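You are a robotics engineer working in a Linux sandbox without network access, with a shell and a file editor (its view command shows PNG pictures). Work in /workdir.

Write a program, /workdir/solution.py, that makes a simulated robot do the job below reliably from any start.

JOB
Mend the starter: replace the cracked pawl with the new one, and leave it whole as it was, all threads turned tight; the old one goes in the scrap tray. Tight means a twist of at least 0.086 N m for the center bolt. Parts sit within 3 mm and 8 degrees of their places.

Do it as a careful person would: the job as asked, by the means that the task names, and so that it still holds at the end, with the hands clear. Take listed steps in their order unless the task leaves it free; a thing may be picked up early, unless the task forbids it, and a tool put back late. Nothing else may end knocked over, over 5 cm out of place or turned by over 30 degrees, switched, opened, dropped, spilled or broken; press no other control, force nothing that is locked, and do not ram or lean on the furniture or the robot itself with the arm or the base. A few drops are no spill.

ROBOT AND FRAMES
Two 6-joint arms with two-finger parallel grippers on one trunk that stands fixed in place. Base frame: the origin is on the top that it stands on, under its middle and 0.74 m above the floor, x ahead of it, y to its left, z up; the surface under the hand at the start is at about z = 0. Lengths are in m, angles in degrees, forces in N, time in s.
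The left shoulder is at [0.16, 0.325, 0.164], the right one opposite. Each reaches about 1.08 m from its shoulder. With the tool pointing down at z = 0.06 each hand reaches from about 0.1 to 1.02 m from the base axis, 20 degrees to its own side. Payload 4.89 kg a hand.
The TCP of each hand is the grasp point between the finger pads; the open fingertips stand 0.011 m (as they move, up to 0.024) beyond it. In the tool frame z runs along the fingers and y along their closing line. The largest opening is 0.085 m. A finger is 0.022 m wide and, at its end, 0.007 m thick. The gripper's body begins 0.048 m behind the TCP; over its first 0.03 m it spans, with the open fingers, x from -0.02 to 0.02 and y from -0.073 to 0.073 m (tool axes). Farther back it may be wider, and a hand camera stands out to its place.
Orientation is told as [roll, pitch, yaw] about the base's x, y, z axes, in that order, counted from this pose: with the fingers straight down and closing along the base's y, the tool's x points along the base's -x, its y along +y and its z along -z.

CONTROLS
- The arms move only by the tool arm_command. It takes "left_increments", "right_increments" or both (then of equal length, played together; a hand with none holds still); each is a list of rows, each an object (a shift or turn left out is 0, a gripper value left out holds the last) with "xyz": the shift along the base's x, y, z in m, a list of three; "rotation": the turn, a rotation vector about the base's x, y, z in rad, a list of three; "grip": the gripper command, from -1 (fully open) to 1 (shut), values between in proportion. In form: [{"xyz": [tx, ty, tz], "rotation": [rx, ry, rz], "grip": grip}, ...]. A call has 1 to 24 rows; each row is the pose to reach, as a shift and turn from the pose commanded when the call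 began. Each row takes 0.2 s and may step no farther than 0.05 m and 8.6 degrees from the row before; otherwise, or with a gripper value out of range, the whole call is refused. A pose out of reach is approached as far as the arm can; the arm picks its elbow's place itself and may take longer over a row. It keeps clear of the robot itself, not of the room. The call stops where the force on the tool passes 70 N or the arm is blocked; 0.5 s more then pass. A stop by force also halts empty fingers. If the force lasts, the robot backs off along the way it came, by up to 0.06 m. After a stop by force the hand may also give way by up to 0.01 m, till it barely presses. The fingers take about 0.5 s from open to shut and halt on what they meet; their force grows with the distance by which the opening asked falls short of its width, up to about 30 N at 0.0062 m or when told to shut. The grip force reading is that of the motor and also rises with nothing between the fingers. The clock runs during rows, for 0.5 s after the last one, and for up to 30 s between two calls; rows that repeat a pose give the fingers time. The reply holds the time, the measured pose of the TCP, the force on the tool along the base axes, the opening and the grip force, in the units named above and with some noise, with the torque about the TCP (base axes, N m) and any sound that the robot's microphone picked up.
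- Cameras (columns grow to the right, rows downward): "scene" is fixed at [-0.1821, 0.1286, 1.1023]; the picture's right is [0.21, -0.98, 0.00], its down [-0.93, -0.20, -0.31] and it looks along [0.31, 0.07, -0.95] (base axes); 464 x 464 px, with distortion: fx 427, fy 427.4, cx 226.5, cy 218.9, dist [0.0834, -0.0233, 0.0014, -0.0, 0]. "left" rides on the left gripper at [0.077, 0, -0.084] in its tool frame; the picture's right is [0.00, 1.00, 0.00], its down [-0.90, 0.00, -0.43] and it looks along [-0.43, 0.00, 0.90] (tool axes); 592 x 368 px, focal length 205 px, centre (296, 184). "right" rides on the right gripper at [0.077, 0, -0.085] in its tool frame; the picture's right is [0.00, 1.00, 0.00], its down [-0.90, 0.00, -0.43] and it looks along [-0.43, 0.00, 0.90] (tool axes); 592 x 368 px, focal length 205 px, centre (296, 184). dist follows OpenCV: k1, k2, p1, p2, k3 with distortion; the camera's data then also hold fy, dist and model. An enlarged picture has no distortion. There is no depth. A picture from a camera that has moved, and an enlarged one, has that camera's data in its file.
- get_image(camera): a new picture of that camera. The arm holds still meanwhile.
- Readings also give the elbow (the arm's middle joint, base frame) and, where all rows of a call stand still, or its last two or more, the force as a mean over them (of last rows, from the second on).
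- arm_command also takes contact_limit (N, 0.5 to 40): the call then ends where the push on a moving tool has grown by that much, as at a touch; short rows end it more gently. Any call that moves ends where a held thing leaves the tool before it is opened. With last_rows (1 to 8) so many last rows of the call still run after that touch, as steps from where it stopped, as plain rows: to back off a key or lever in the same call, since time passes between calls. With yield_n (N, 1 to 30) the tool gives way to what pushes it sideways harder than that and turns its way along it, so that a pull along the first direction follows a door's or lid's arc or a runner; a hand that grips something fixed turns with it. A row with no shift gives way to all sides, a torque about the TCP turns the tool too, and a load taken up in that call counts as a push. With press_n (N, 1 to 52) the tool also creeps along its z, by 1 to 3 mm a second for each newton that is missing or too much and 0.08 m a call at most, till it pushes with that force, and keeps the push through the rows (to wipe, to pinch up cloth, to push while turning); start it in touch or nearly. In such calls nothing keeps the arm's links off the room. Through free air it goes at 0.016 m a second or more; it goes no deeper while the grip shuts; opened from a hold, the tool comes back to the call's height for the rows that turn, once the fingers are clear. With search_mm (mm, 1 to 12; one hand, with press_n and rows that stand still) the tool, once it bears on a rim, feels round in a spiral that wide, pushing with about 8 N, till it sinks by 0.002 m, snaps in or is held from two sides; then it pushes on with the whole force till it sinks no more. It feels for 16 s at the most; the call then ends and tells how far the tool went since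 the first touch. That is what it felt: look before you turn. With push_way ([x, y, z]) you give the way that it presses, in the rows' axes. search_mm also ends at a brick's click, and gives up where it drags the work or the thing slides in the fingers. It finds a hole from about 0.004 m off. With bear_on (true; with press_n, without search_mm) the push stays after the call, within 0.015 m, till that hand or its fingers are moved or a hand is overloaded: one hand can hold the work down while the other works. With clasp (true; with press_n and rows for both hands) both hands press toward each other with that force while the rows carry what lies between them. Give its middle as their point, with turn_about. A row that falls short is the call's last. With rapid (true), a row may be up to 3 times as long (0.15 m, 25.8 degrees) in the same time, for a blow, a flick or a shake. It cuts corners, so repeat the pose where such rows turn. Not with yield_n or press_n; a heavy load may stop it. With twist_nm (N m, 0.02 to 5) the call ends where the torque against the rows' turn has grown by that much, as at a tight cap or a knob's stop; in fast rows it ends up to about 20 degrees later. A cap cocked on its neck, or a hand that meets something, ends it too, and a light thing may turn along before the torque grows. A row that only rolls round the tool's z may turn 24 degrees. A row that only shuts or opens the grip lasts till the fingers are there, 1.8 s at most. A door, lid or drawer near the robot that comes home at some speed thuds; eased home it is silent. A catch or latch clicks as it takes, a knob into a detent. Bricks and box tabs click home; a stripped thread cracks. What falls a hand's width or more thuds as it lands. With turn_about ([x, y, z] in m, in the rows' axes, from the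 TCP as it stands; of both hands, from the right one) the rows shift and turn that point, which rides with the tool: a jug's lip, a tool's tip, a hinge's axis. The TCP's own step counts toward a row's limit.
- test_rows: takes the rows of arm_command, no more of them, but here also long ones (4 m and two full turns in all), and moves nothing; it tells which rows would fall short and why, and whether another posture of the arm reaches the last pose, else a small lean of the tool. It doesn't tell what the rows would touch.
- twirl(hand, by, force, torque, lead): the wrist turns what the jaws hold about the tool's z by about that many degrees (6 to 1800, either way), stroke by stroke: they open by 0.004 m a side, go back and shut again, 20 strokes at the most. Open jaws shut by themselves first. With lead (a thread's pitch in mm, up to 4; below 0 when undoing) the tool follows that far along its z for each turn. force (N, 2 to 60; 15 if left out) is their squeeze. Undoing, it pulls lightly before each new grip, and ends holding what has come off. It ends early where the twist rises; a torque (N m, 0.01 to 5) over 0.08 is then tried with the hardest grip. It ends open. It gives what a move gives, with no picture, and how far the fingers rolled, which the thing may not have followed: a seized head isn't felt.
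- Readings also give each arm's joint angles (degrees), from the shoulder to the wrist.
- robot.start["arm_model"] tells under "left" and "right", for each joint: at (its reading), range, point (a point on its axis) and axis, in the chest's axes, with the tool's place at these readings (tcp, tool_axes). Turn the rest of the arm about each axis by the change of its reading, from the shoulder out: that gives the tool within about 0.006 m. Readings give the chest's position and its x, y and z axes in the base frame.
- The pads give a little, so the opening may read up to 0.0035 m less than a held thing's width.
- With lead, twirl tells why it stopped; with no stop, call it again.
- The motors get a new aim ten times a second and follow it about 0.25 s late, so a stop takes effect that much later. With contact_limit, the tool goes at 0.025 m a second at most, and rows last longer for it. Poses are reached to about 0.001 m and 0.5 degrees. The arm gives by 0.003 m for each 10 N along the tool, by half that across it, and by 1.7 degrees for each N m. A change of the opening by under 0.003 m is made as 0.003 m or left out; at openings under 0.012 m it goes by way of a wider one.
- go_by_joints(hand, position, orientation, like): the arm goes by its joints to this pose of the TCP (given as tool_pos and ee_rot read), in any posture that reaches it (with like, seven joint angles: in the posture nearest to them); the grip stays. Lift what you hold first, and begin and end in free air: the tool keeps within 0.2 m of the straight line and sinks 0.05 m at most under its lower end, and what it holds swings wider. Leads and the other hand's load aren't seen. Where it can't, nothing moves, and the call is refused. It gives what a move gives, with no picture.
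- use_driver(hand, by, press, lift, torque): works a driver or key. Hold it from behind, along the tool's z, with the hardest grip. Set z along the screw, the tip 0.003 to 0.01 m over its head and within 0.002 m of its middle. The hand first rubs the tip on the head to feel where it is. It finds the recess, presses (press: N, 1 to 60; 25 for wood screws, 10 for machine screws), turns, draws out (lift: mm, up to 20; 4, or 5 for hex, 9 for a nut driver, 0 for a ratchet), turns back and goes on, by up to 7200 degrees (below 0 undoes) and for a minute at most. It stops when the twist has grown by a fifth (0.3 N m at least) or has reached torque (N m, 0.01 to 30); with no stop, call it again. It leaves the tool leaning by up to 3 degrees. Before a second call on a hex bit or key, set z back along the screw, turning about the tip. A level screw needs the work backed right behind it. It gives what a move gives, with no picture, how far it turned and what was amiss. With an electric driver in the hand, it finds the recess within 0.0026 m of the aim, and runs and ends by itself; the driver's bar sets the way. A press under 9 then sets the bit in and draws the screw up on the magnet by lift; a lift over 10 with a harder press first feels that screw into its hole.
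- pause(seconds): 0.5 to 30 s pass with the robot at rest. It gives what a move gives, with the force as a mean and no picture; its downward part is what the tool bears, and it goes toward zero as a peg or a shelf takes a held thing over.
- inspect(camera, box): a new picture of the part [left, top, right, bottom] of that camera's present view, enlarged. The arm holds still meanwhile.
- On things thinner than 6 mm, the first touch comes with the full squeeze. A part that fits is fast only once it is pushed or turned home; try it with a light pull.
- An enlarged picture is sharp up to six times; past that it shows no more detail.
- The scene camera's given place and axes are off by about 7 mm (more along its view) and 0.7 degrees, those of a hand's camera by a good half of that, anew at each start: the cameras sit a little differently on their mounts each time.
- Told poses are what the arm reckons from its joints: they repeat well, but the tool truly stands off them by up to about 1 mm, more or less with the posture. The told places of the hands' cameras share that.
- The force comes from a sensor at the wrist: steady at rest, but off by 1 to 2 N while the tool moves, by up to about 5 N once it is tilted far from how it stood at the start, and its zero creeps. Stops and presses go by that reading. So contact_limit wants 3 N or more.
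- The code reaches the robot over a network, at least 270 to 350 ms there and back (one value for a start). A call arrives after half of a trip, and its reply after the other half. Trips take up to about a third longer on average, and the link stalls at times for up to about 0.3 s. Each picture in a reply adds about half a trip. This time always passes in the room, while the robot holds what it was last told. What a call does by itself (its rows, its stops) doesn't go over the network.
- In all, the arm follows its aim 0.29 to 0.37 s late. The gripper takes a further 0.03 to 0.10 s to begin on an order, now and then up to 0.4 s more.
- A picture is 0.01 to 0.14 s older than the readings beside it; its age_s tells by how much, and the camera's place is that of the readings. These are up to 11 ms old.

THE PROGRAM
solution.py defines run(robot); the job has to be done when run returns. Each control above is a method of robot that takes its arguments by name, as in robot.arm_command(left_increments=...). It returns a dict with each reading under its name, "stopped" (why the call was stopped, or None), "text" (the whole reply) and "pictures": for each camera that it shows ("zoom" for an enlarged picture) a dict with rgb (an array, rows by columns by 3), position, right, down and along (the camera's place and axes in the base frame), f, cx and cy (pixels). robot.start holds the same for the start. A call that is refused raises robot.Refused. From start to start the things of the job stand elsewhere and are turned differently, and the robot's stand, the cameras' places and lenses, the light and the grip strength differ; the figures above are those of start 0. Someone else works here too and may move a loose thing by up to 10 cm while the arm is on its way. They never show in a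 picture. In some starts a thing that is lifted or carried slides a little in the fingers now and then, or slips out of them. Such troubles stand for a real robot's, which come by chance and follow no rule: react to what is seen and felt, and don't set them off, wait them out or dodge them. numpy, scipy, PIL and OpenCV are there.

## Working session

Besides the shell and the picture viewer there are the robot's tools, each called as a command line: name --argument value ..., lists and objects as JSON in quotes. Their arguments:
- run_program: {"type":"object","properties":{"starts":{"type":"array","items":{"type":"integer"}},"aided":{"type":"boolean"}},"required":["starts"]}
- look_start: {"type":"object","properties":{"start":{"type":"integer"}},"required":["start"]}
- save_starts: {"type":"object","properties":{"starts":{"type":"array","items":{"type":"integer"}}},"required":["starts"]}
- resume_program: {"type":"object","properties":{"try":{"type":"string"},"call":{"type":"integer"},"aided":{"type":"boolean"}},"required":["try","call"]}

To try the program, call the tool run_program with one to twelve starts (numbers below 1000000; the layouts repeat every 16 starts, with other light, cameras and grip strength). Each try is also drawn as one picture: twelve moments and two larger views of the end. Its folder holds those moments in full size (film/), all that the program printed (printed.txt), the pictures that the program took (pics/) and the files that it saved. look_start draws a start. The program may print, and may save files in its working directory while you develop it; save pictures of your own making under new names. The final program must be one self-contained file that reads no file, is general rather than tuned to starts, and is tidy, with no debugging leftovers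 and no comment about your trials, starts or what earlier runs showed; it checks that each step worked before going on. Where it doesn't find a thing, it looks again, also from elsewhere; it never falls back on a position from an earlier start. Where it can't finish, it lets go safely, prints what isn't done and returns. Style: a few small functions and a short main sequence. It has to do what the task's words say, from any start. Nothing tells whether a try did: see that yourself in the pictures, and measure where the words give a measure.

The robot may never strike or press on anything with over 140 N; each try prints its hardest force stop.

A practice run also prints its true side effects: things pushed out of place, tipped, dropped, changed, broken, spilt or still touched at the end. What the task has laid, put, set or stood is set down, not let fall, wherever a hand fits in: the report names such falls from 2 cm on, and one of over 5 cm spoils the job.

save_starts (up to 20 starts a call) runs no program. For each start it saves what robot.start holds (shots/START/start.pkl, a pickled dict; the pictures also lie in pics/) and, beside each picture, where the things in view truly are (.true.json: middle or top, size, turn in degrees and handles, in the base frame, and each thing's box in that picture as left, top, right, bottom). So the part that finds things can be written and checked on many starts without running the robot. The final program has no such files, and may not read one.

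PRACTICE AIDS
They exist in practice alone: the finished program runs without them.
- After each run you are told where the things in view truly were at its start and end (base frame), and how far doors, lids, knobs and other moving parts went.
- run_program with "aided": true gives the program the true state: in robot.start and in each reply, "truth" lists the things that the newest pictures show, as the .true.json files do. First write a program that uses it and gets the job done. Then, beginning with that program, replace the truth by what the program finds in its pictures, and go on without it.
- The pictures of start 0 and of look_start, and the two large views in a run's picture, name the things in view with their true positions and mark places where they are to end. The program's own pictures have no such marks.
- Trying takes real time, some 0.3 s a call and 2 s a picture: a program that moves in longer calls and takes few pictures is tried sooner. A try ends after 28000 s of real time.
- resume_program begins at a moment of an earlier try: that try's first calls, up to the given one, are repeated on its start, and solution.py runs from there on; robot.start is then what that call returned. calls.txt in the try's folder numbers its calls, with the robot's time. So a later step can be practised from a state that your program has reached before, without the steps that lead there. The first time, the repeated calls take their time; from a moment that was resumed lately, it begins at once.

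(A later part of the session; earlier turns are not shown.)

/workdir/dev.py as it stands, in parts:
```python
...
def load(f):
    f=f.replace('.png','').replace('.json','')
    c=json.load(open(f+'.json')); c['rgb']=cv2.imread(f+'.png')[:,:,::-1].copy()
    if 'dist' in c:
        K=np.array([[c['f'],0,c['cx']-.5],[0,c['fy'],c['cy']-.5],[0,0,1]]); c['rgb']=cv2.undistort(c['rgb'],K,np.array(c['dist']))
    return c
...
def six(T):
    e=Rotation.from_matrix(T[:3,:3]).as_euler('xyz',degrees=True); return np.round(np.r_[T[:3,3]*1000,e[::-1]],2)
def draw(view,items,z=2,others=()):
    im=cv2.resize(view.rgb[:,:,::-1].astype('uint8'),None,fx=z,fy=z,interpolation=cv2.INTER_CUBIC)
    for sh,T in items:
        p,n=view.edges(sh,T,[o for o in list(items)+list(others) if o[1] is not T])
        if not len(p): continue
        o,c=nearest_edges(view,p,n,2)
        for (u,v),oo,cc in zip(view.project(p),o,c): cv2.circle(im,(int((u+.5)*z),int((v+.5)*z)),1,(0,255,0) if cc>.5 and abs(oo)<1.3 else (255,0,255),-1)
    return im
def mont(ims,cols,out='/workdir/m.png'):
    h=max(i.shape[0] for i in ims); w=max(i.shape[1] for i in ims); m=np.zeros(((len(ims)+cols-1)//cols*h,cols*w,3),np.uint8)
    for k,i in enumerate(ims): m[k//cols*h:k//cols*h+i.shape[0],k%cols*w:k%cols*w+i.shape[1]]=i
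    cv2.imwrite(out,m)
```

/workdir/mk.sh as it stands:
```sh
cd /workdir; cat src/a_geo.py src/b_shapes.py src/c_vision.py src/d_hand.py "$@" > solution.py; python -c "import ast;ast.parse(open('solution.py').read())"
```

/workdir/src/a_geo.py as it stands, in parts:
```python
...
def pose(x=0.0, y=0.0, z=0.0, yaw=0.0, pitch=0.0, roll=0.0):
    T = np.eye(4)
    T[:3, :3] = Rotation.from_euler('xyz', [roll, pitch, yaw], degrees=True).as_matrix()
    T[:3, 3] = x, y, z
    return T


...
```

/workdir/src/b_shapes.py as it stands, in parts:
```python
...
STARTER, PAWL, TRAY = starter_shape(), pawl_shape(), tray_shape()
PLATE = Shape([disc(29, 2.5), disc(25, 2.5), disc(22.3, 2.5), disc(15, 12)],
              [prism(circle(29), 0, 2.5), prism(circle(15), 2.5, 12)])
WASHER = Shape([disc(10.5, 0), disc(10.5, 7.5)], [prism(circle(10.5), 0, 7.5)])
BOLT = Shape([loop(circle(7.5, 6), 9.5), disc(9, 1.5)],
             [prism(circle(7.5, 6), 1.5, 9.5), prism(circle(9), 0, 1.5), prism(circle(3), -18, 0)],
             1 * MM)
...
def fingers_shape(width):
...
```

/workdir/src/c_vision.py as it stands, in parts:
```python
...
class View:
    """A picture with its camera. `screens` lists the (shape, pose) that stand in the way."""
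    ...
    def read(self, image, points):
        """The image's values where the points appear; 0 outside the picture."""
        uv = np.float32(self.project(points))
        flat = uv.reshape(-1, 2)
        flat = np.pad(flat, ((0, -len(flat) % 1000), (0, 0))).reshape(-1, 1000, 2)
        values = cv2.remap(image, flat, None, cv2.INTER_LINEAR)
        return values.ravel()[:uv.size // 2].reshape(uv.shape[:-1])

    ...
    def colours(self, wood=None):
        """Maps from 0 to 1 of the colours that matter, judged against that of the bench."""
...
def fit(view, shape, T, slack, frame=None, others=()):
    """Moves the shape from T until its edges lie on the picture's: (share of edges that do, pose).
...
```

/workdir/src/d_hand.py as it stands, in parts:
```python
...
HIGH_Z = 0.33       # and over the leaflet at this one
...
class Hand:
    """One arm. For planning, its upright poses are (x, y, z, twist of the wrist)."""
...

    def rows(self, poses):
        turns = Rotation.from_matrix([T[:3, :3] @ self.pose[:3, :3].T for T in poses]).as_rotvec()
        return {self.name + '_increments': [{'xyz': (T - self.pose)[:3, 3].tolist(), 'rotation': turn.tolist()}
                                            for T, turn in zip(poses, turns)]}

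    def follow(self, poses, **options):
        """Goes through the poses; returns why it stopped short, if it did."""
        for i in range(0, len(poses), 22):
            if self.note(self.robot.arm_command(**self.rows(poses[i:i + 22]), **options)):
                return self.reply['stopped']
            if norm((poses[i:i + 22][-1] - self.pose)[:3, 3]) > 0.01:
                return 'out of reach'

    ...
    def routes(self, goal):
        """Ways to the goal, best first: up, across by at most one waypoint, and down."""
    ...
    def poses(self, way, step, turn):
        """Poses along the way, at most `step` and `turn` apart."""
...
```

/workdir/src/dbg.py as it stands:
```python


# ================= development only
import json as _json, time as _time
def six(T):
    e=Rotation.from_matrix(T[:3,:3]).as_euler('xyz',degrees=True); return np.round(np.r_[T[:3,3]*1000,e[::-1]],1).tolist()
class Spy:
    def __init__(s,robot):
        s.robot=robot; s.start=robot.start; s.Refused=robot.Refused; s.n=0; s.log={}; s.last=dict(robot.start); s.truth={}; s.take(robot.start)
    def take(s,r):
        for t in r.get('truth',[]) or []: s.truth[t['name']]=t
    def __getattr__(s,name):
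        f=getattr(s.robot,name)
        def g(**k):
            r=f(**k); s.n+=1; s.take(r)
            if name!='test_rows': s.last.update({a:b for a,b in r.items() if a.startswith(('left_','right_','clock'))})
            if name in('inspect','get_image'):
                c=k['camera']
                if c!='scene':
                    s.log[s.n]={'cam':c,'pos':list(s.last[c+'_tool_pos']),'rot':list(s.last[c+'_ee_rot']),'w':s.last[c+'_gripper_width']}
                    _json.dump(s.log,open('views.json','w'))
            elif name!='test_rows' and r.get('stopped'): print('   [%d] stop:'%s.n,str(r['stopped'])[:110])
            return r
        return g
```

run_program --starts '[26,21,12,3]' --aided true

```text
start 26: the program crashed; ended at 19 s after 14 calls; force stops 0; side effects: none; picture: runs/016_start26/film.png
truly, at the start (base frame, m): recoil starter middle [0.043, 0.2, 0.027], turned -88.0 degrees; new pawl middle [-0.122, 0.089, 0.006], turned 129.0 degrees; friction plate middle [0.026, 0.2, 0.044], turned -88.0 degrees; spacer washer middle [0.026, 0.2, 0.054], turned -88.0 degrees; center bolt middle [0.026, 0.2, 0.053], turned -88.0 degrees; cracked pawl middle [0.001, 0.193, 0.032], turned -88.0 degrees; scrap top [0.035, -0.17, 0.004], turned -90.0 degrees; recoil starter leaflet middle [0.319, 0.152, 0.133], turned -108.0 degrees; rust loosener spray can middle [0.429, 0.38, 0.661], turned -97.0 degrees; scrap tray middle [0.035, -0.17, 0.015], turned -90.0 degrees; silicone spray can middle [0.429, 0.52, 0.661], turned -86.0 degrees
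truly, at the end (base frame, m): recoil starter middle [0.043, 0.2, 0.027], turned -88.0 degrees; new pawl middle [-0.122, 0.089, 0.006], turned 129.0 degrees; friction plate middle [0.026, 0.2, 0.044], turned -88.0 degrees; spacer washer middle [0.026, 0.2, 0.054], turned -88.0 degrees; center bolt middle [0.026, 0.2, 0.053], turned -88.0 degrees; cracked pawl middle [0.001, 0.193, 0.032], turned -88.0 degrees; scrap top [0.035, -0.17, 0.004], turned -90.0 degrees
Traceback (most recent call last):
  File "solution.py", line 512, in run
    h.travel(pose(0.22,0,HIGH_Z,yaw)); views.append(h.look())
    ~~~~~~~~^^^^^^^^^^^^^^^^^^^^^^^^^
  File "solution.py", line 460, in travel
    raise Trouble('no way there')
<run_path>.Trouble: no way there

start 21: the program crashed; ended at 21 s after 15 calls; force stops 0; side effects: none; picture: runs/016_start21/film.png
truly, at the start (base frame, m): recoil starter middle [0.068, 0.161, 0.027], turned -104.0 degrees; new pawl middle [0.02, -0.143, 0.006], turned 173.0 degrees; starter pawl middle [0.078, 0.164, 0.032], turned 76.0 degrees; friction plate middle [0.052, 0.165, 0.044], turned -104.0 degrees; center bolt middle [0.052, 0.165, 0.053], turned -104.0 degrees; cracked pawl middle [0.025, 0.165, 0.032], turned -104.0 degrees; scrap top [0.135, -0.22, 0.004], turned -90.0 degrees; recoil starter leaflet middle [0.395, 0.01, 0.133], turned -107.0 degrees; scrap tray middle [0.135, -0.22, 0.015], turned -90.0 degrees
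truly, at the end (base frame, m): recoil starter middle [0.068, 0.161, 0.027], turned -104.0 degrees; new pawl middle [0.02, -0.143, 0.006], turned 173.0 degrees; starter pawl middle [0.078, 0.164, 0.032], turned 76.0 degrees; friction plate middle [0.052, 0.165, 0.044], turned -104.0 degrees; center bolt middle [0.052, 0.165, 0.053], turned -104.0 degrees; cracked pawl middle [0.025, 0.165, 0.032], turned -104.0 degrees; scrap top [0.135, -0.22, 0.004], turned -90.0 degrees
Traceback (most recent call last):
  File "solution.py", line 512, in run
    h.travel(pose(0.22,0,HIGH_Z,yaw)); views.append(h.look())
    ~~~~~~~~^^^^^^^^^^^^^^^^^^^^^^^^^
  File "solution.py", line 460, in travel
    raise Trouble('no way there')
<run_path>.Trouble: no way there

start 12: the program crashed; ended at 21 s after 15 calls; force stops 0; side effects: none; picture: runs/016_start12/film.png
truly, at the start (base frame, m): recoil starter middle [0.144, -0.146, 0.027], turned 86.0 degrees; new pawl middle [-0.009, -0.152, 0.006], turned 81.0 degrees; starter pawl middle [0.134, -0.151, 0.032], turned -94.0 degrees; friction plate middle [0.16, -0.147, 0.044], turned 86.0 degrees; spacer washer middle [0.16, -0.147, 0.054], turned 86.0 degrees; center bolt middle [0.16, -0.147, 0.053], turned 86.0 degrees; cracked pawl middle [0.187, -0.143, 0.032], turned 86.0 degrees; scrap top [0.015, 0.17, 0.004], turned 90.0 degrees
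truly, at the end (base frame, m): recoil starter middle [0.144, -0.146, 0.027], turned 86.0 degrees; new pawl middle [-0.009, -0.152, 0.006], turned 81.0 degrees; starter pawl middle [0.134, -0.151, 0.032], turned -94.0 degrees; friction plate middle [0.16, -0.147, 0.044], turned 86.0 degrees; spacer washer middle [0.16, -0.147, 0.054], turned 86.0 degrees; center bolt middle [0.16, -0.147, 0.053], turned 86.0 degrees; cracked pawl middle [0.187, -0.143, 0.032], turned 86.0 degrees; scrap top [0.015, 0.17, 0.004], turned 90.0 degrees
Traceback (most recent call last):
  File "solution.py", line 512, in run
    h.travel(pose(0.22,0,HIGH_Z,yaw)); views.append(h.look())
    ~~~~~~~~^^^^^^^^^^^^^^^^^^^^^^^^^
  File "solution.py", line 460, in travel
    raise Trouble('no way there')
<run_path>.Trouble: no way there

start 3: the program crashed; ended at 19 s after 14 calls; force stops 0; side effects: none; picture: runs/016_start3/film.png
truly, at the start (base frame, m): recoil starter middle [0.058, -0.179, 0.027], turned 91.0 degrees; new pawl middle [0.116, -0.036, 0.006], turned 61.0 degrees; starter pawl middle [0.049, -0.185, 0.032], turned -89.0 degrees; friction plate middle [0.074, -0.179, 0.044], turned 91.0 degrees; spacer washer middle [0.074, -0.179, 0.054], turned 91.0 degrees; center bolt middle [0.074, -0.179, 0.053], turned 91.0 degrees; cracked pawl middle [0.1, -0.173, 0.032], turned 91.0 degrees; scrap top [0.015, 0.17, 0.004], turned 90.0 degrees
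truly, at the end (base frame, m): recoil starter middle [0.058, -0.179, 0.027], turned 91.0 degrees; new pawl middle [0.116, -0.036, 0.006], turned 61.0 degrees; starter pawl middle [0.049, -0.185, 0.032], turned -89.0 degrees; friction plate middle [0.074, -0.179, 0.044], turned 91.0 degrees; spacer washer middle [0.074, -0.179, 0.054], turned 91.0 degrees; center bolt middle [0.074, -0.179, 0.053], turned 91.0 degrees; cracked pawl middle [0.1, -0.173, 0.032], turned 91.0 degrees
Traceback (most recent call last):
  File "solution.py", line 512, in run
    h.travel(pose(0.22,0,HIGH_Z,yaw)); views.append(h.look())
    ~~~~~~~~^^^^^^^^^^^^^^^^^^^^^^^^^
  File "solution.py", line 460, in travel
    raise Trouble('no way there')
<run_path>.Trouble: no way there
```

```bash
cd /workdir; cat runs/016_start26/calls.txt runs/016_start26/printed.txt | head -40; ls runs/016_start26 runs/016_start26/pics
```

```text
1 1.0 s arm_command
2 2.3 s arm_command
3 2.6 s test_rows
4 6.7 s arm_command
5 8.2 s arm_command
6 10.1 s arm_command
7 10.4 s test_rows
8 14.9 s arm_command
9 15.3 s inspect
10 17.1 s arm_command
11 17.4 s test_rows
12 17.7 s test_rows
13 18.0 s test_rows
14 18.4 s test_rows
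Traceback (most recent call last):
  File "solution.py", line 512, in run
    h.travel(pose(0.22,0,HIGH_Z,yaw)); views.append(h.look())
    ~~~~~~~~^^^^^^^^^^^^^^^^^^^^^^^^^
  File "solution.py", line 460, in travel
    raise Trouble('no way there')
<run_path>.Trouble: no way there
runs/016_start26:
calls.txt
film
film.png
pics
printed.txt
solution.py

runs/016_start26/pics:
000_left.json
000_left.png
000_right.json
000_right.png
000_scene.json
000_scene.png
011_zoom.json
011_zoom.png
```

```bash
cd /workdir; cat > e3.py <<'E'
def run(robot):
    places={}
    h=Hand.__new__(Hand); robot.start=robot.pause(seconds=0.5); h=Hand(robot,'right',places)
    way=h.routes(pose(0.22,0,HIGH_Z,180))[0]; print(way)
    rows=h.rows(h.poses(way,0.16,45)); print([np.round(r['rotation'],2).tolist() for r in rows['right_increments']])
    r=robot.test_rows(**rows); print(r.keys(), r['text'])
    for r in rows['right_increments']:
        v=np.array(r['rotation'])
        if v[2]<-0.1: r['rotation']=(v*(1-2*np.pi/norm(v))).tolist()
    print(robot.test_rows(**rows)['text'])
E
sh mk.sh e3.py
```

```text
(no output)
```

resume_program --try "runs/016_start26" --call 10

```text
start 26: the program ran to its end; ended at 19 s after 3 calls; force stops 0; side effects: none; picture: runs/017_start26/film.png
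truly, at the start (base frame, m): recoil starter middle [0.043, 0.2, 0.027], turned -88.0 degrees; new pawl middle [-0.122, 0.089, 0.006], turned 129.0 degrees; friction plate middle [0.026, 0.2, 0.044], turned -88.0 degrees; spacer washer middle [0.026, 0.2, 0.054], turned -88.0 degrees; center bolt middle [0.026, 0.2, 0.053], turned -88.0 degrees; cracked pawl middle [0.001, 0.193, 0.032], turned -88.0 degrees; scrap top [0.035, -0.17, 0.004], turned -90.0 degrees; recoil starter leaflet middle [0.319, 0.152, 0.133], turned -108.0 degrees; rust loosener spray can middle [0.429, 0.38, 0.661], turned -97.0 degrees; scrap tray middle [0.035, -0.17, 0.015], turned -90.0 degrees; silicone spray can middle [0.429, 0.52, 0.661], turned -86.0 degrees
truly, at the end (base frame, m): recoil starter middle [0.043, 0.2, 0.027], turned -88.0 degrees; new pawl middle [-0.122, 0.089, 0.006], turned 129.0 degrees; friction plate middle [0.026, 0.2, 0.044], turned -88.0 degrees; spacer washer middle [0.026, 0.2, 0.054], turned -88.0 degrees; center bolt middle [0.026, 0.2, 0.053], turned -88.0 degrees; cracked pawl middle [0.001, 0.193, 0.032], turned -88.0 degrees; scrap top [0.035, -0.17, 0.004], turned -90.0 degrees
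[[  0.2705      -0.8603       0.33        -9.53718385]
 [  0.2705      -0.8603       0.33        -9.53718385]
 [  0.3         -0.35         0.33        59.26502696]
 [  0.22         0.           0.33       128.06723778]
 [  0.22         0.           0.33       128.06723778]]
[[-0.0, -0.0, 0.42], [-0.0, -0.0, 0.95], [0.0, -0.0, 1.63], [0.0, -0.0, 2.32], [0.0, -0.0, 2.92], [-0.0, 0.0, -2.77], [-0.0, 0.0, -2.17], [-0.0, -0.0, -1.57], [-0.0, -0.0, -1.57]]
dict_keys(['stopped', 'text', 'right hand would fall short', 'pictures']) right hand would fall short: row 6, 7, 8, 9 (row 6: joint 6 at its end (1 is at the shoulder); short by 0.024 m and 90.0 degrees; another posture of the arm reaches the last pose)
every row is in reach
```

```bash
cd /workdir; python - <<'E'
s=open('src/d_hand.py').read()
a=s.index('    def rows(self, poses):'); b=s.index('    def follow(self')
new='''    def rows(self, poses):
        axes = Rotation.from_matrix([T[:3, :3] for T in (self.pose, *poses)])
        turns, summed = (axes[1:] * axes[0].inv()).as_rotvec(), (axes[1:] * axes[:-1].inv()).as_rotvec().cumsum(0)
        turns = np.where(norm(summed, axis=1, keepdims=True) < 3.1, turns, summed)
        return {self.name + '_increments': [{'xyz': (T - self.pose)[:3, 3].tolist(), 'rotation': turn.tolist()}
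                                            for T, turn in zip(poses, turns)]}

'''
s=s[:a]+new+s[b:]
open('src/d_hand.py','w').write(s)
s=open('src/dbg.py').read()
s=s.replace("""                if c!='scene':
                    s.log[s.n]={'cam':c,'pos':list(s.last[c+'_tool_pos']),'rot':list(s.last[c+'_ee_rot']),'w':s.last[c+'_gripper_width']}
                    _json.dump(s.log,open('views.json','w'))
""","""                p=list(r['pictures'].values())[0]
                if c!='scene':
                    s.log[s.n]={'cam':c,'pos':list(s.last[c+'_tool_pos']),'rot':list(s.last[c+'_ee_rot']),'w':s.last[c+'_gripper_width'],'sum':int(p['rgb'].sum()),'t':s.last['clock']}
                    _json.dump(s.log,open('views.json','w'))
""")
open('src/dbg.py','w').write(s)
E
sh mk.sh src/dbg.py e2.py
```

```text
(no output)
```

run_program --starts '[26,21,12,3]' --aided true

```text
start 26: the program ran to its end; ended at 101 s after 60 calls; force stops 0; side effects: none; picture: runs/018_start26/film.png
truly, at the start (base frame, m): recoil starter middle [0.043, 0.2, 0.027], turned -88.0 degrees; new pawl middle [-0.122, 0.089, 0.006], turned 129.0 degrees; friction plate middle [0.026, 0.2, 0.044], turned -88.0 degrees; spacer washer middle [0.026, 0.2, 0.054], turned -88.0 degrees; center bolt middle [0.026, 0.2, 0.053], turned -88.0 degrees; cracked pawl middle [0.001, 0.193, 0.032], turned -88.0 degrees; scrap top [0.035, -0.17, 0.004], turned -90.0 degrees; recoil starter leaflet middle [0.319, 0.152, 0.133], turned -108.0 degrees; rust loosener spray can middle [0.429, 0.38, 0.661], turned -97.0 degrees; scrap tray middle [0.035, -0.17, 0.015], turned -90.0 degrees; silicone spray can middle [0.429, 0.52, 0.661], turned -86.0 degrees
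truly, at the end (base frame, m): recoil starter middle [0.043, 0.2, 0.027], turned -88.0 degrees; new pawl middle [-0.122, 0.089, 0.006], turned 129.0 degrees; friction plate middle [0.026, 0.2, 0.044], turned -88.0 degrees; spacer washer middle [0.026, 0.2, 0.054], turned -88.0 degrees; center bolt middle [0.026, 0.2, 0.053], turned -88.0 degrees; cracked pawl middle [0.001, 0.193, 0.032], turned -88.0 degrees; scrap top [0.035, -0.17, 0.004], turned -90.0 degrees
center bolt 0.37 [-6. 16.] | 0.07 [14. -4.] | 0.02 [ 174. -504.] | 0.03 [74.  4.] | 0.05 [-2.  4.]
scrap 0.97 [ 1. 34.] | 0.83 [  9. -14.] | 0.89 [ -3. -14.] | 0.39 [ 37. -22.] | 0.41 [ 9. 18.]
new pawl 1.00 [-18.  15.] | 0.87 [ -86. -425.] | 1.00 [-6.  3.] | 0.69 [ 290. -105.] | 0.97 [2. 7.]
recoil starter leaflet 0.31 [-5. 29.] | 0.78 [ 5. 10.] | 0.26 [-639. -341.] | 0.65 [ -7. -14.] | 0.27 [ 5. -2.]
bolt [0.026 0.2   0.053] -88.0
right hand would fall short: row 2 (row 2: the arm would meet the robot's body; short by 0.03 m and 0.0 degrees; another posture of the arm reaches the last pose)
calls 60 100.5

start 21: the program ran to its end; ended at 106 s after 62 calls; force stops 0; side effects: none; picture: runs/018_start21/film.png
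truly, at the start (base frame, m): recoil starter middle [0.068, 0.161, 0.027], turned -104.0 degrees; new pawl middle [0.02, -0.143, 0.006], turned 173.0 degrees; starter pawl middle [0.078, 0.164, 0.032], turned 76.0 degrees; friction plate middle [0.052, 0.165, 0.044], turned -104.0 degrees; center bolt middle [0.052, 0.165, 0.053], turned -104.0 degrees; cracked pawl middle [0.025, 0.165, 0.032], turned -104.0 degrees; scrap top [0.135, -0.22, 0.004], turned -90.0 degrees; recoil starter leaflet middle [0.395, 0.01, 0.133], turned -107.0 degrees; scrap tray middle [0.135, -0.22, 0.015], turned -90.0 degrees
truly, at the end (base frame, m): recoil starter middle [0.068, 0.161, 0.027], turned -104.0 degrees; new pawl middle [0.02, -0.143, 0.006], turned 173.0 degrees; starter pawl middle [0.078, 0.164, 0.032], turned 76.0 degrees; friction plate middle [0.052, 0.165, 0.044], turned -104.0 degrees; center bolt middle [0.052, 0.165, 0.053], turned -104.0 degrees; cracked pawl middle [0.025, 0.165, 0.032], turned -104.0 degrees; scrap top [0.135, -0.22, 0.004], turned -90.0 degrees
center bolt 0.83 [ -4. -21.] | 0.08 [ 4. -5.] | 0.03 [280. -93.] | 0.05 [ 328. -117.] | 0.04 [-20.  -1.]
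scrap 0.82 [ 1. -4.] | 0.92 [ -3. -24.] | 0.76 [-3.  0.] | 0.97 [  1. -16.] | 0.23 [-11.  80.]
new pawl 1.00 [ -4. -21.] | 1.00 [-4. -5.] | 1.00 [-4. -1.] | 0.65 [224. -13.] | 1.00 [-16.  -1.]
recoil starter leaflet 0.62 [-11. -28.] | 0.77 [ 1. -4.] | 0.55 [3. 3.] | 0.70 [1. 8.] | 0.65 [1. 8.]
bolt [0.052 0.165 0.053] -104.0
right hand would fall short: row 2 (row 2: the arm would meet the robot's body; short by 0.029 m and 0.0 degrees; another posture of the arm reaches the last pose)
calls 62 105.7

start 12: the program ran to its end; ended at 105 s after 61 calls; force stops 0; side effects: none; picture: runs/018_start12/film.png
truly, at the start (base frame, m): recoil starter middle [0.144, -0.146, 0.027], turned 86.0 degrees; new pawl middle [-0.009, -0.152, 0.006], turned 81.0 degrees; starter pawl middle [0.134, -0.151, 0.032], turned -94.0 degrees; friction plate middle [0.16, -0.147, 0.044], turned 86.0 degrees; spacer washer middle [0.16, -0.147, 0.054], turned 86.0 degrees; center bolt middle [0.16, -0.147, 0.053], turned 86.0 degrees; cracked pawl middle [0.187, -0.143, 0.032], turned 86.0 degrees; scrap top [0.015, 0.17, 0.004], turned 90.0 degrees
truly, at the end (base frame, m): recoil starter middle [0.144, -0.146, 0.027], turned 86.0 degrees; new pawl middle [-0.009, -0.152, 0.006], turned 81.0 degrees; starter pawl middle [0.134, -0.151, 0.032], turned -94.0 degrees; friction plate middle [0.16, -0.147, 0.044], turned 86.0 degrees; spacer washer middle [0.16, -0.147, 0.054], turned 86.0 degrees; center bolt middle [0.16, -0.147, 0.053], turned 86.0 degrees; cracked pawl middle [0.187, -0.143, 0.032], turned 86.0 degrees; scrap top [0.015, 0.17, 0.004], turned 90.0 degrees
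center bolt 0.68 [16. -1.] | 0.60 [-0. -5.] | 0.14 [-4. -1.] | 0.28 [-8. -1.] | 0.27 [-4.  3.]
scrap 0.47 [ 29. -22.] | 1.00 [-7. 22.] | 1.00 [-11.  22.] | 0.28 [21.  6.] | 0.56 [-11. -26.]
new pawl 0.89 [ 21. -12.] | 1.00 [ 1. -4.] | 1.00 [ -7. -12.] | 0.47 [529.  92.] | 1.00 [-3. -8.]
recoil starter leaflet 0.32 [-0.21 -0.26] | 0.27 [-0.24 -0.27] | 0.25 [0.16 0.37] | 0.37 [0.42 0.08] | 0.56 [-0.24 -0.26]
bolt [ 0.16  -0.147  0.053] 86.0
left hand would fall short: row 2 (row 2: the arm would meet the robot's body; short by 0.028 m and 0.0 degrees; another posture of the arm reaches the last pose)
calls 61 104.5

start 3: the program ran to its end; ended at 100 s after 60 calls; force stops 0; side effects: none; picture: runs/018_start3/film.png
truly, at the start (base frame, m): recoil starter middle [0.058, -0.179, 0.027], turned 91.0 degrees; new pawl middle [0.116, -0.036, 0.006], turned 61.0 degrees; starter pawl middle [0.049, -0.185, 0.032], turned -89.0 degrees; friction plate middle [0.074, -0.179, 0.044], turned 91.0 degrees; spacer washer middle [0.074, -0.179, 0.054], turned 91.0 degrees; center bolt middle [0.074, -0.179, 0.053], turned 91.0 degrees; cracked pawl middle [0.1, -0.173, 0.032], turned 91.0 degrees; scrap top [0.015, 0.17, 0.004], turned 90.0 degrees
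truly, at the end (base frame, m): recoil starter middle [0.058, -0.179, 0.027], turned 91.0 degrees; new pawl middle [0.116, -0.036, 0.006], turned 61.0 degrees; starter pawl middle [0.049, -0.185, 0.032], turned -89.0 degrees; friction plate middle [0.074, -0.179, 0.044], turned 91.0 degrees; spacer washer middle [0.074, -0.179, 0.054], turned 91.0 degrees; center bolt middle [0.074, -0.179, 0.053], turned 91.0 degrees; cracked pawl middle [0.1, -0.173, 0.032], turned 91.0 degrees; scrap top [0.015, 0.17, 0.004], turned 90.0 degrees
center bolt 0.50 [ -6. -13.] | 0.88 [-2.  3.] | 0.18 [-2.  3.] | 0.38 [2. 3.] | 0.89 [-2.  3.]
scrap 0.09 [  45. -410.] | 1.00 [-11.  26.] | 1.00 [-11.  22.] | 0.27 [21.  6.] | 0.55 [ -7. -26.]
new pawl 0.99 [-12. -24.] | 1.00 [-4. -4.] | 1.00 [-8. -4.] | 1.00 [-8. -8.] | 1.00 [-8. -4.]
recoil starter leaflet 0.24 [ 0.06 -0.15] | 0.41 [-0.19 -0.24] | 0.25 [ 0.   -0.19] | 0.28 [0.43 0.09] | 0.47 [-0.19 -0.25]
bolt [ 0.074 -0.179  0.053] 91.0
left hand would fall short: row 2 (row 2: the arm would meet the robot's body; short by 0.03 m and 0.0 degrees; another posture of the arm reaches the last pose)
calls 60 100.2
```

```bash
cd /workdir; ls runs/018_start26/pics | grep png | tr '\n' ' '; cat > t5.py <<'E'
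from dev import *
ims=[]
for r in (26,12):
  for f in sorted(glob.glob(f'runs/018_start{r}/pics/*png'))[4:8]:
    v=View(load(f)); ims.append(v.rgb[:,:,::-1].astype('uint8'))
  for f in sorted(glob.glob(f'runs/018_start{r}/pics/*png'))[4:8]:
    v=View(load(f)); m=v.colours()
    ims.append((np.dstack([m['white'],m['wood'],m['red']])*255).astype('uint8'))
mont(ims,4)
E
python t5.py
```

```text
000_left.png 000_right.png 000_scene.png 011_zoom.png 017_right.png 022_right.png 026_right.png 029_right.png 037_zoom.png 040_zoom.png 044_zoom.png 048_zoom.png 051_zoom.png 055_zoom.png 060_zoom.png 062_zoom.png 064_zoom.png 067_zoom.png 069_zoom.png 
```

View /workdir/m.png

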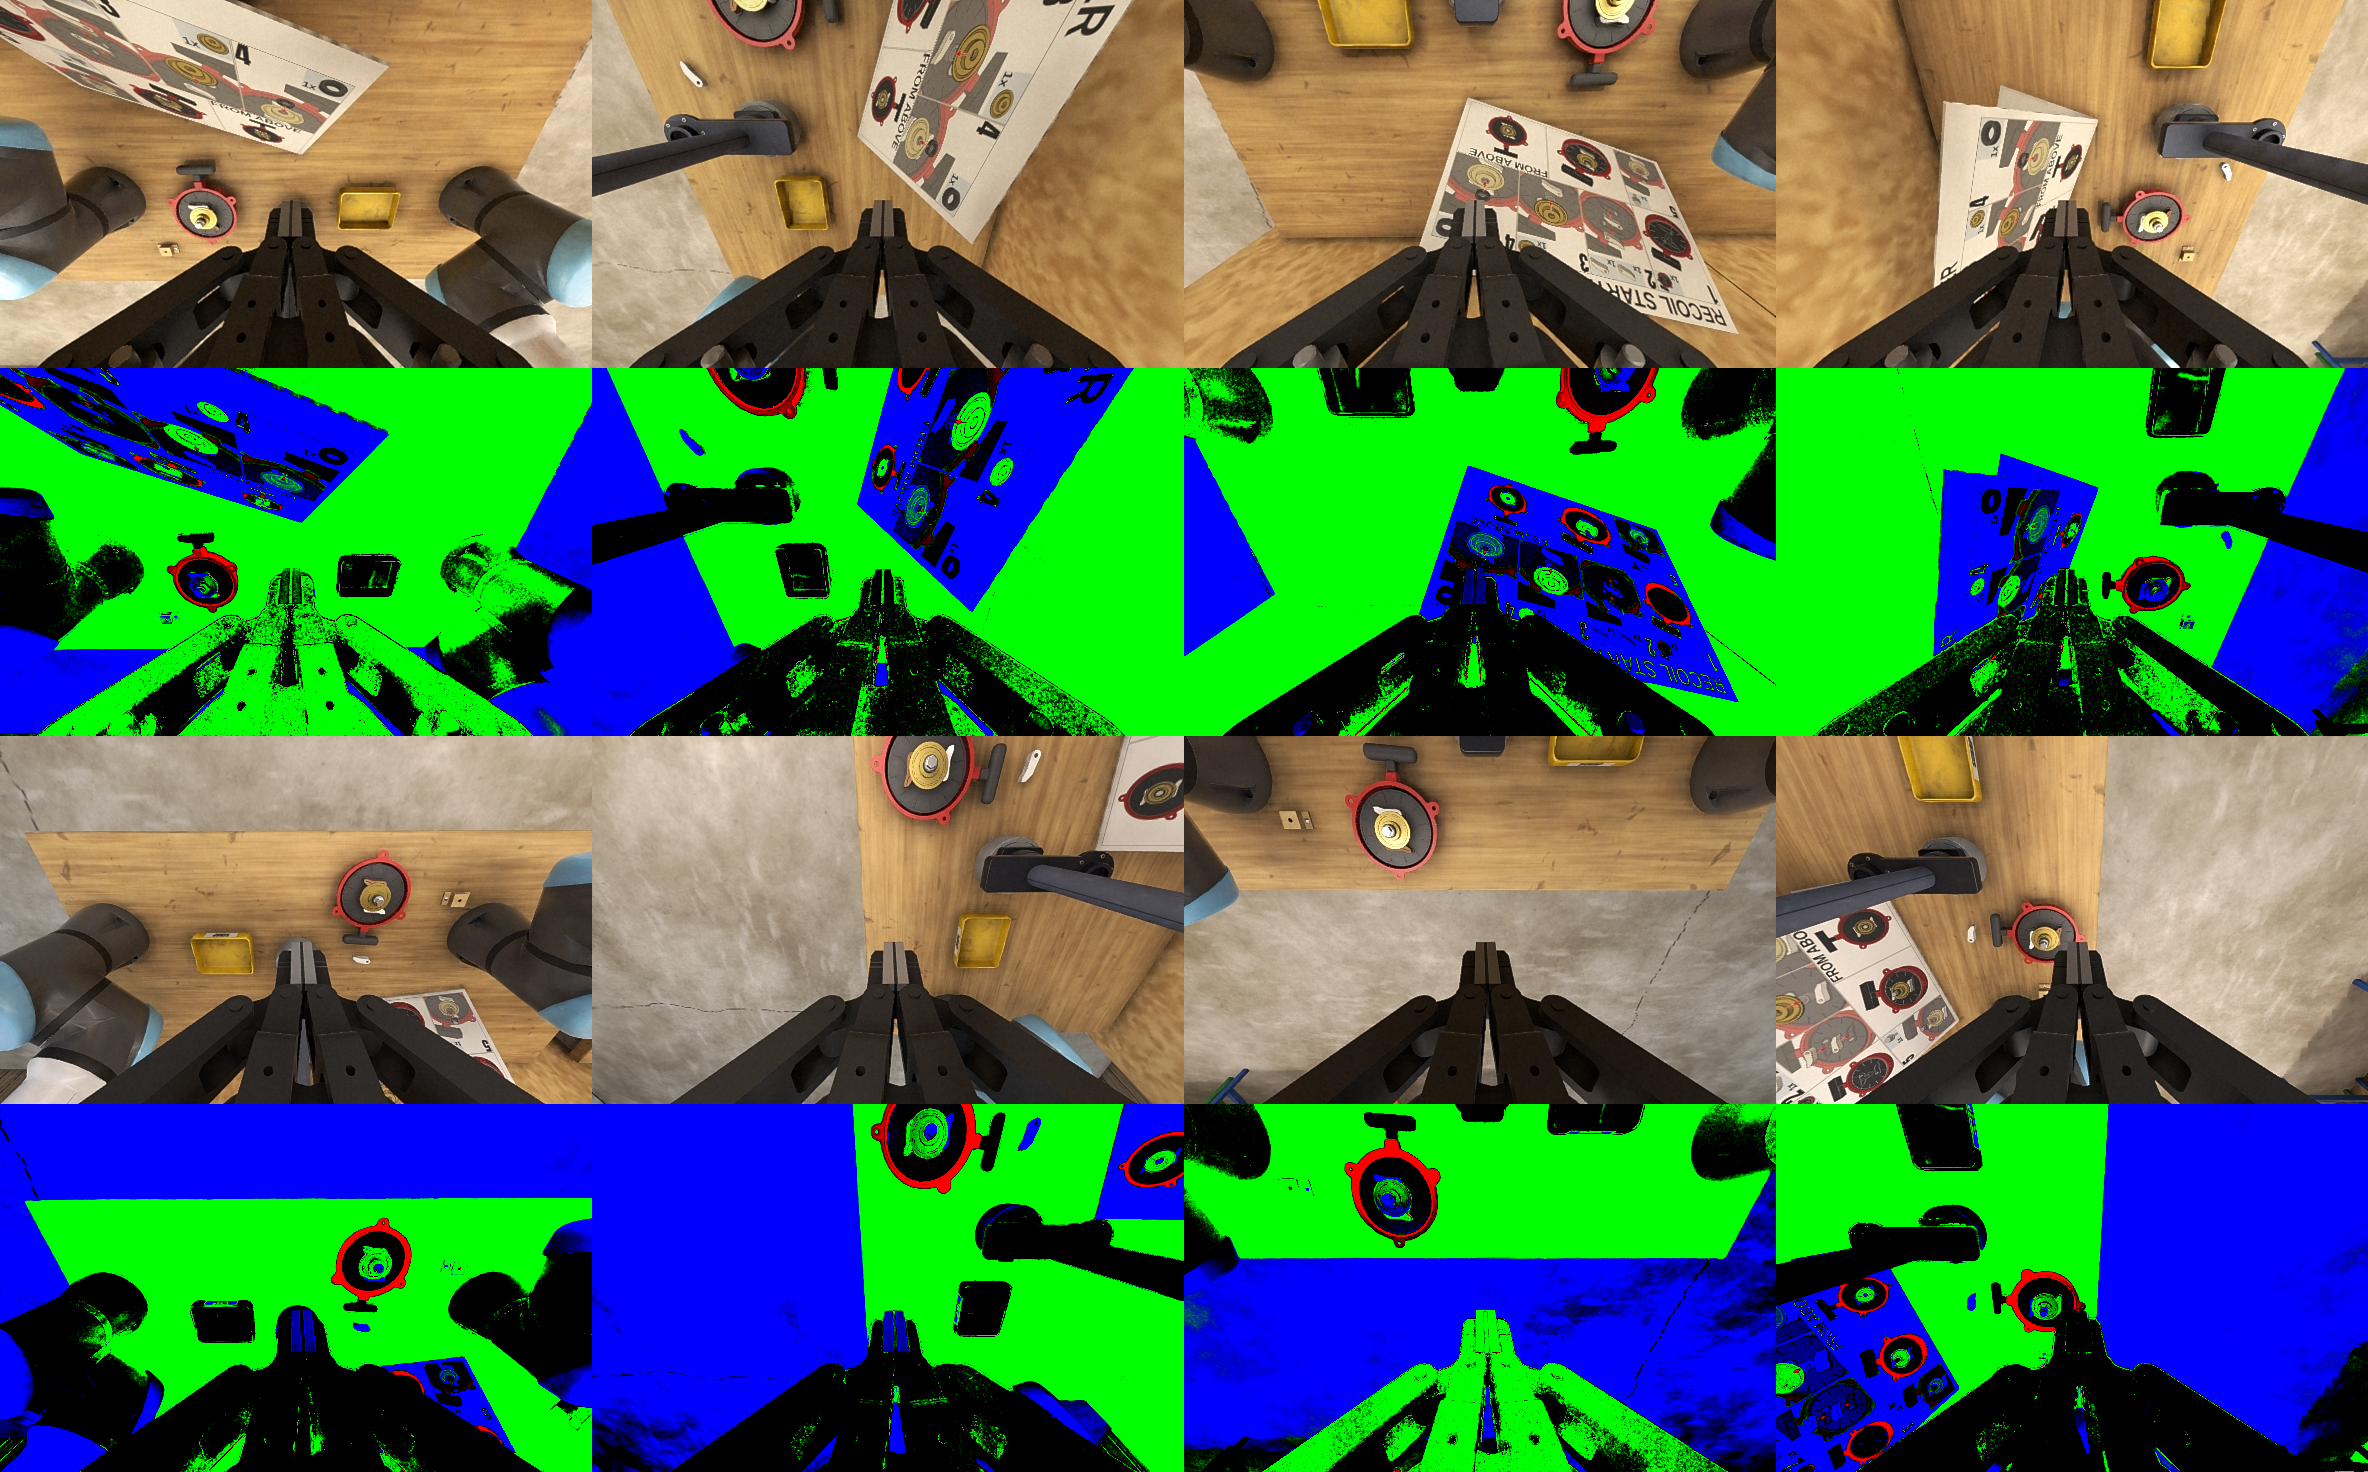

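```bash
cd /workdir; cat >> dev.py <<'E'
exec(open('/workdir/src/d_hand.py').read())
def runviews(run):
    log=json.load(open(f'/workdir/{run}/views.json')); by={v['sum']:v for v in log.values()}; out=[]
    for f in sorted(glob.glob(f'/workdir/{run}/pics/*png')):
        p=load(f); q=by.get(int(p['rgb'].sum()))
        if q: out.append((f.split('/')[-1][:3],p,pose(*q['pos'],*q['rot'][::-1]),q['w']))
    return out
E
cat > t6.py <<'E'
from dev import *
from scipy.optimize import least_squares
TR={26:(.026,.2,-88),21:(.052,.165,-104),12:(.16,-.147,86),3:(.074,-.179,91)}
data={}
for r,t in TR.items():
    vs=runviews(f'runs/018_start{r}'); 
    print(r,[six(inv(H)@View(p).camera)[:3].tolist() for n,p,H,w in vs[3:13:2]])
    data[r]=vs
    ims=[]
    for n,p,H,w in vs[4:-5]:
        v=View(p,screens=[(fingers_shape(w),H)])
        T=pose(*t[:2],0,t[2]); 
        s,T=fit(v,STARTER,T,[.006,.006,.005,3,.5,.5],others=[(PLATE,T@pose(z=.038))])
        s2,P=fit(v,PLATE,T@pose(z=.038),[.001,.001,.001,1,.5,.5])
        print('  ',n,round(s,2),six(T),round(s2,2),six(inv(T)@P))
        ims.append(draw(v,[(STARTER,T),(PLATE,P),(WASHER,T@pose(z=.05)),(BOLT,T@pose(z=.0575)),(PAWL,T@pose(.009,.025,.026,180))],1.3))
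    if r==12: mont(ims,3)
E
python t6.py
```

```text
26 [[-76.2, -0.01, 84.64], [-77.35, 0.91, 84.76], [-76.11, 0.0, 84.97], [-77.77, -0.57, 84.56], [-76.8, -0.49, 84.47]]
   037 0.54 [ 25.39 198.97  -8.11 -86.63  -0.11  -0.84] 0.65 [-0.45  0.52 38.51  0.01 -0.17  0.17]
   040 0.84 [ 22.93 197.9   -2.84 -88.     0.01  -0.02] 0.95 [-0.06  0.12 36.66  0.   -0.05  0.  ]
   044 0.86 [ 26.83 196.18  -2.9  -88.1   -0.05   0.03] 0.93 [-0.37  0.35 36.34  0.   -0.23 -0.06]
   048 0.88 [ 30.54 199.01  -3.14 -88.03  -0.09  -0.02] 0.99 [-0.21 -0.2  36.35  0.01 -0.18  0.1 ]
   051 0.5 [ 25.96 201.48  -8.55 -86.38   0.65  -0.09] 0.52 [ 0.16 -0.27 37.61 -0.    0.09  0.18]
   055 0.57 [ 25.6  201.73  -7.84 -87.87   0.1   -0.5 ] 0.97 [-2.28 -0.7  39.3  -0.01  0.11 -0.07]
21 [[-77.7, 0.99, 84.77], [-77.51, -0.81, 84.73], [-77.27, 1.29, 84.46], [-75.76, -0.26, 84.44], [-75.89, 0.81, 84.53]]
   038 0.87 [  54.18  167.38    0.82 -103.79   -0.02    0.02] 0.92 [ 0.45  0.22 36.44  0.    0.31 -0.08]
   042 0.56 [  51.78  165.61   -3.12 -103.55    0.47    0.2 ] 0.98 [-1.92 -1.27 38.71  0.    0.1  -0.09]
   045 0.59 [  51.28  166.3    -5.64 -105.63    0.34   -0.19] 0.57 [ 0.24  0.13 38.99  0.   -0.12 -0.1 ]
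   049 0.55 [  50.07  163.68   -6.06 -102.77    0.27   -0.06] 0.6 [ 0.67 -0.51 37.09  0.    0.01  0.07]
   052 0.57 [  51.12  161.97   -4.25 -103.67    0.61   -0.47] 0.92 [ 1.59 -0.87 39.05  0.01 -0.41 -0.02]
   056 0.91 [  54.75  162.74    0.85 -103.82    0.18   -0.1 ] 0.99 [ 0.5  -0.13 35.71  0.    0.31  0.25]
12 [[-76.0, 0.12, 84.0], [-77.12, -0.66, 84.4], [-76.19, 0.35, 84.54], [-77.72, 0.24, 84.5], [-77.0, 0.2, 84.3]]
   039 0.55 [ 159.57 -147.55   -0.58   83.89    0.2    -0.12] 0.64 [-0.35 -0.26 37.9   0.    0.07 -0.06]
   043 0.55 [ 159.89 -146.5     0.02   85.84    0.05    0.44] 0.61 [-0.09  0.06 38.58  0.    0.1  -0.05]
   046 0.52 [ 158.47 -147.53   -0.65   86.81    0.09   -0.34] 0.51 [ 0.2   0.18 37.86  0.   -0.15 -0.06]
   050 0.56 [ 160.08 -147.08   -0.75   87.7     0.     -0.01] 0.56 [ 0.32 -0.5  37.3   0.    0.08 -0.13]
   053 0.56 [ 161.23 -147.82   -0.38   86.22    0.65    0.16] 0.61 [ 0.24  0.28 38.63  0.    0.05 -0.04]
   057 0.57 [ 159.82 -149.29    0.05   86.16    0.32   -0.12] 0.52 [-0.03 -0.13 37.4   0.    0.14 -0.02]
3 [[-77.55, -0.26, 84.44], [-76.6, 0.4, 84.33], [-77.64, -0.48, 84.8], [-76.31, -0.58, 84.83], [-76.55, -0.83, 84.63]]
   037 0.82 [  73.12 -179.7     7.86   91.03    0.21   -0.03] 0.93 [ 0.52 -0.21 36.43  0.    0.27  0.04]
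   040 0.53 [  73.35 -180.63    0.87   90.91    0.5    -0.26] 0.65 [-0.09  0.04 37.98  0.   -0.17  0.02]
   044 0.56 [  72.53 -179.07    0.77   92.42    0.56    0.26] 0.63 [-0.05 -0.93 37.5  -0.   -0.03  0.17]
   048 0.56 [  72.08 -179.98    0.89   92.23   -0.1    -0.17] 0.51 [ 0.56  0.1  37.96 -0.   -0.04 -0.09]
   051 0.86 [  76.41 -177.95    7.23   91.12   -0.03    0.11] 0.88 [-0.13  0.78 36.31  0.   -0.12 -0.38]
   055 0.87 [  75.1  -179.55    7.72   91.06    0.05   -0.  ] 0.96 [ 0.31  0.43 35.99  0.01  0.37 -0.23]
```

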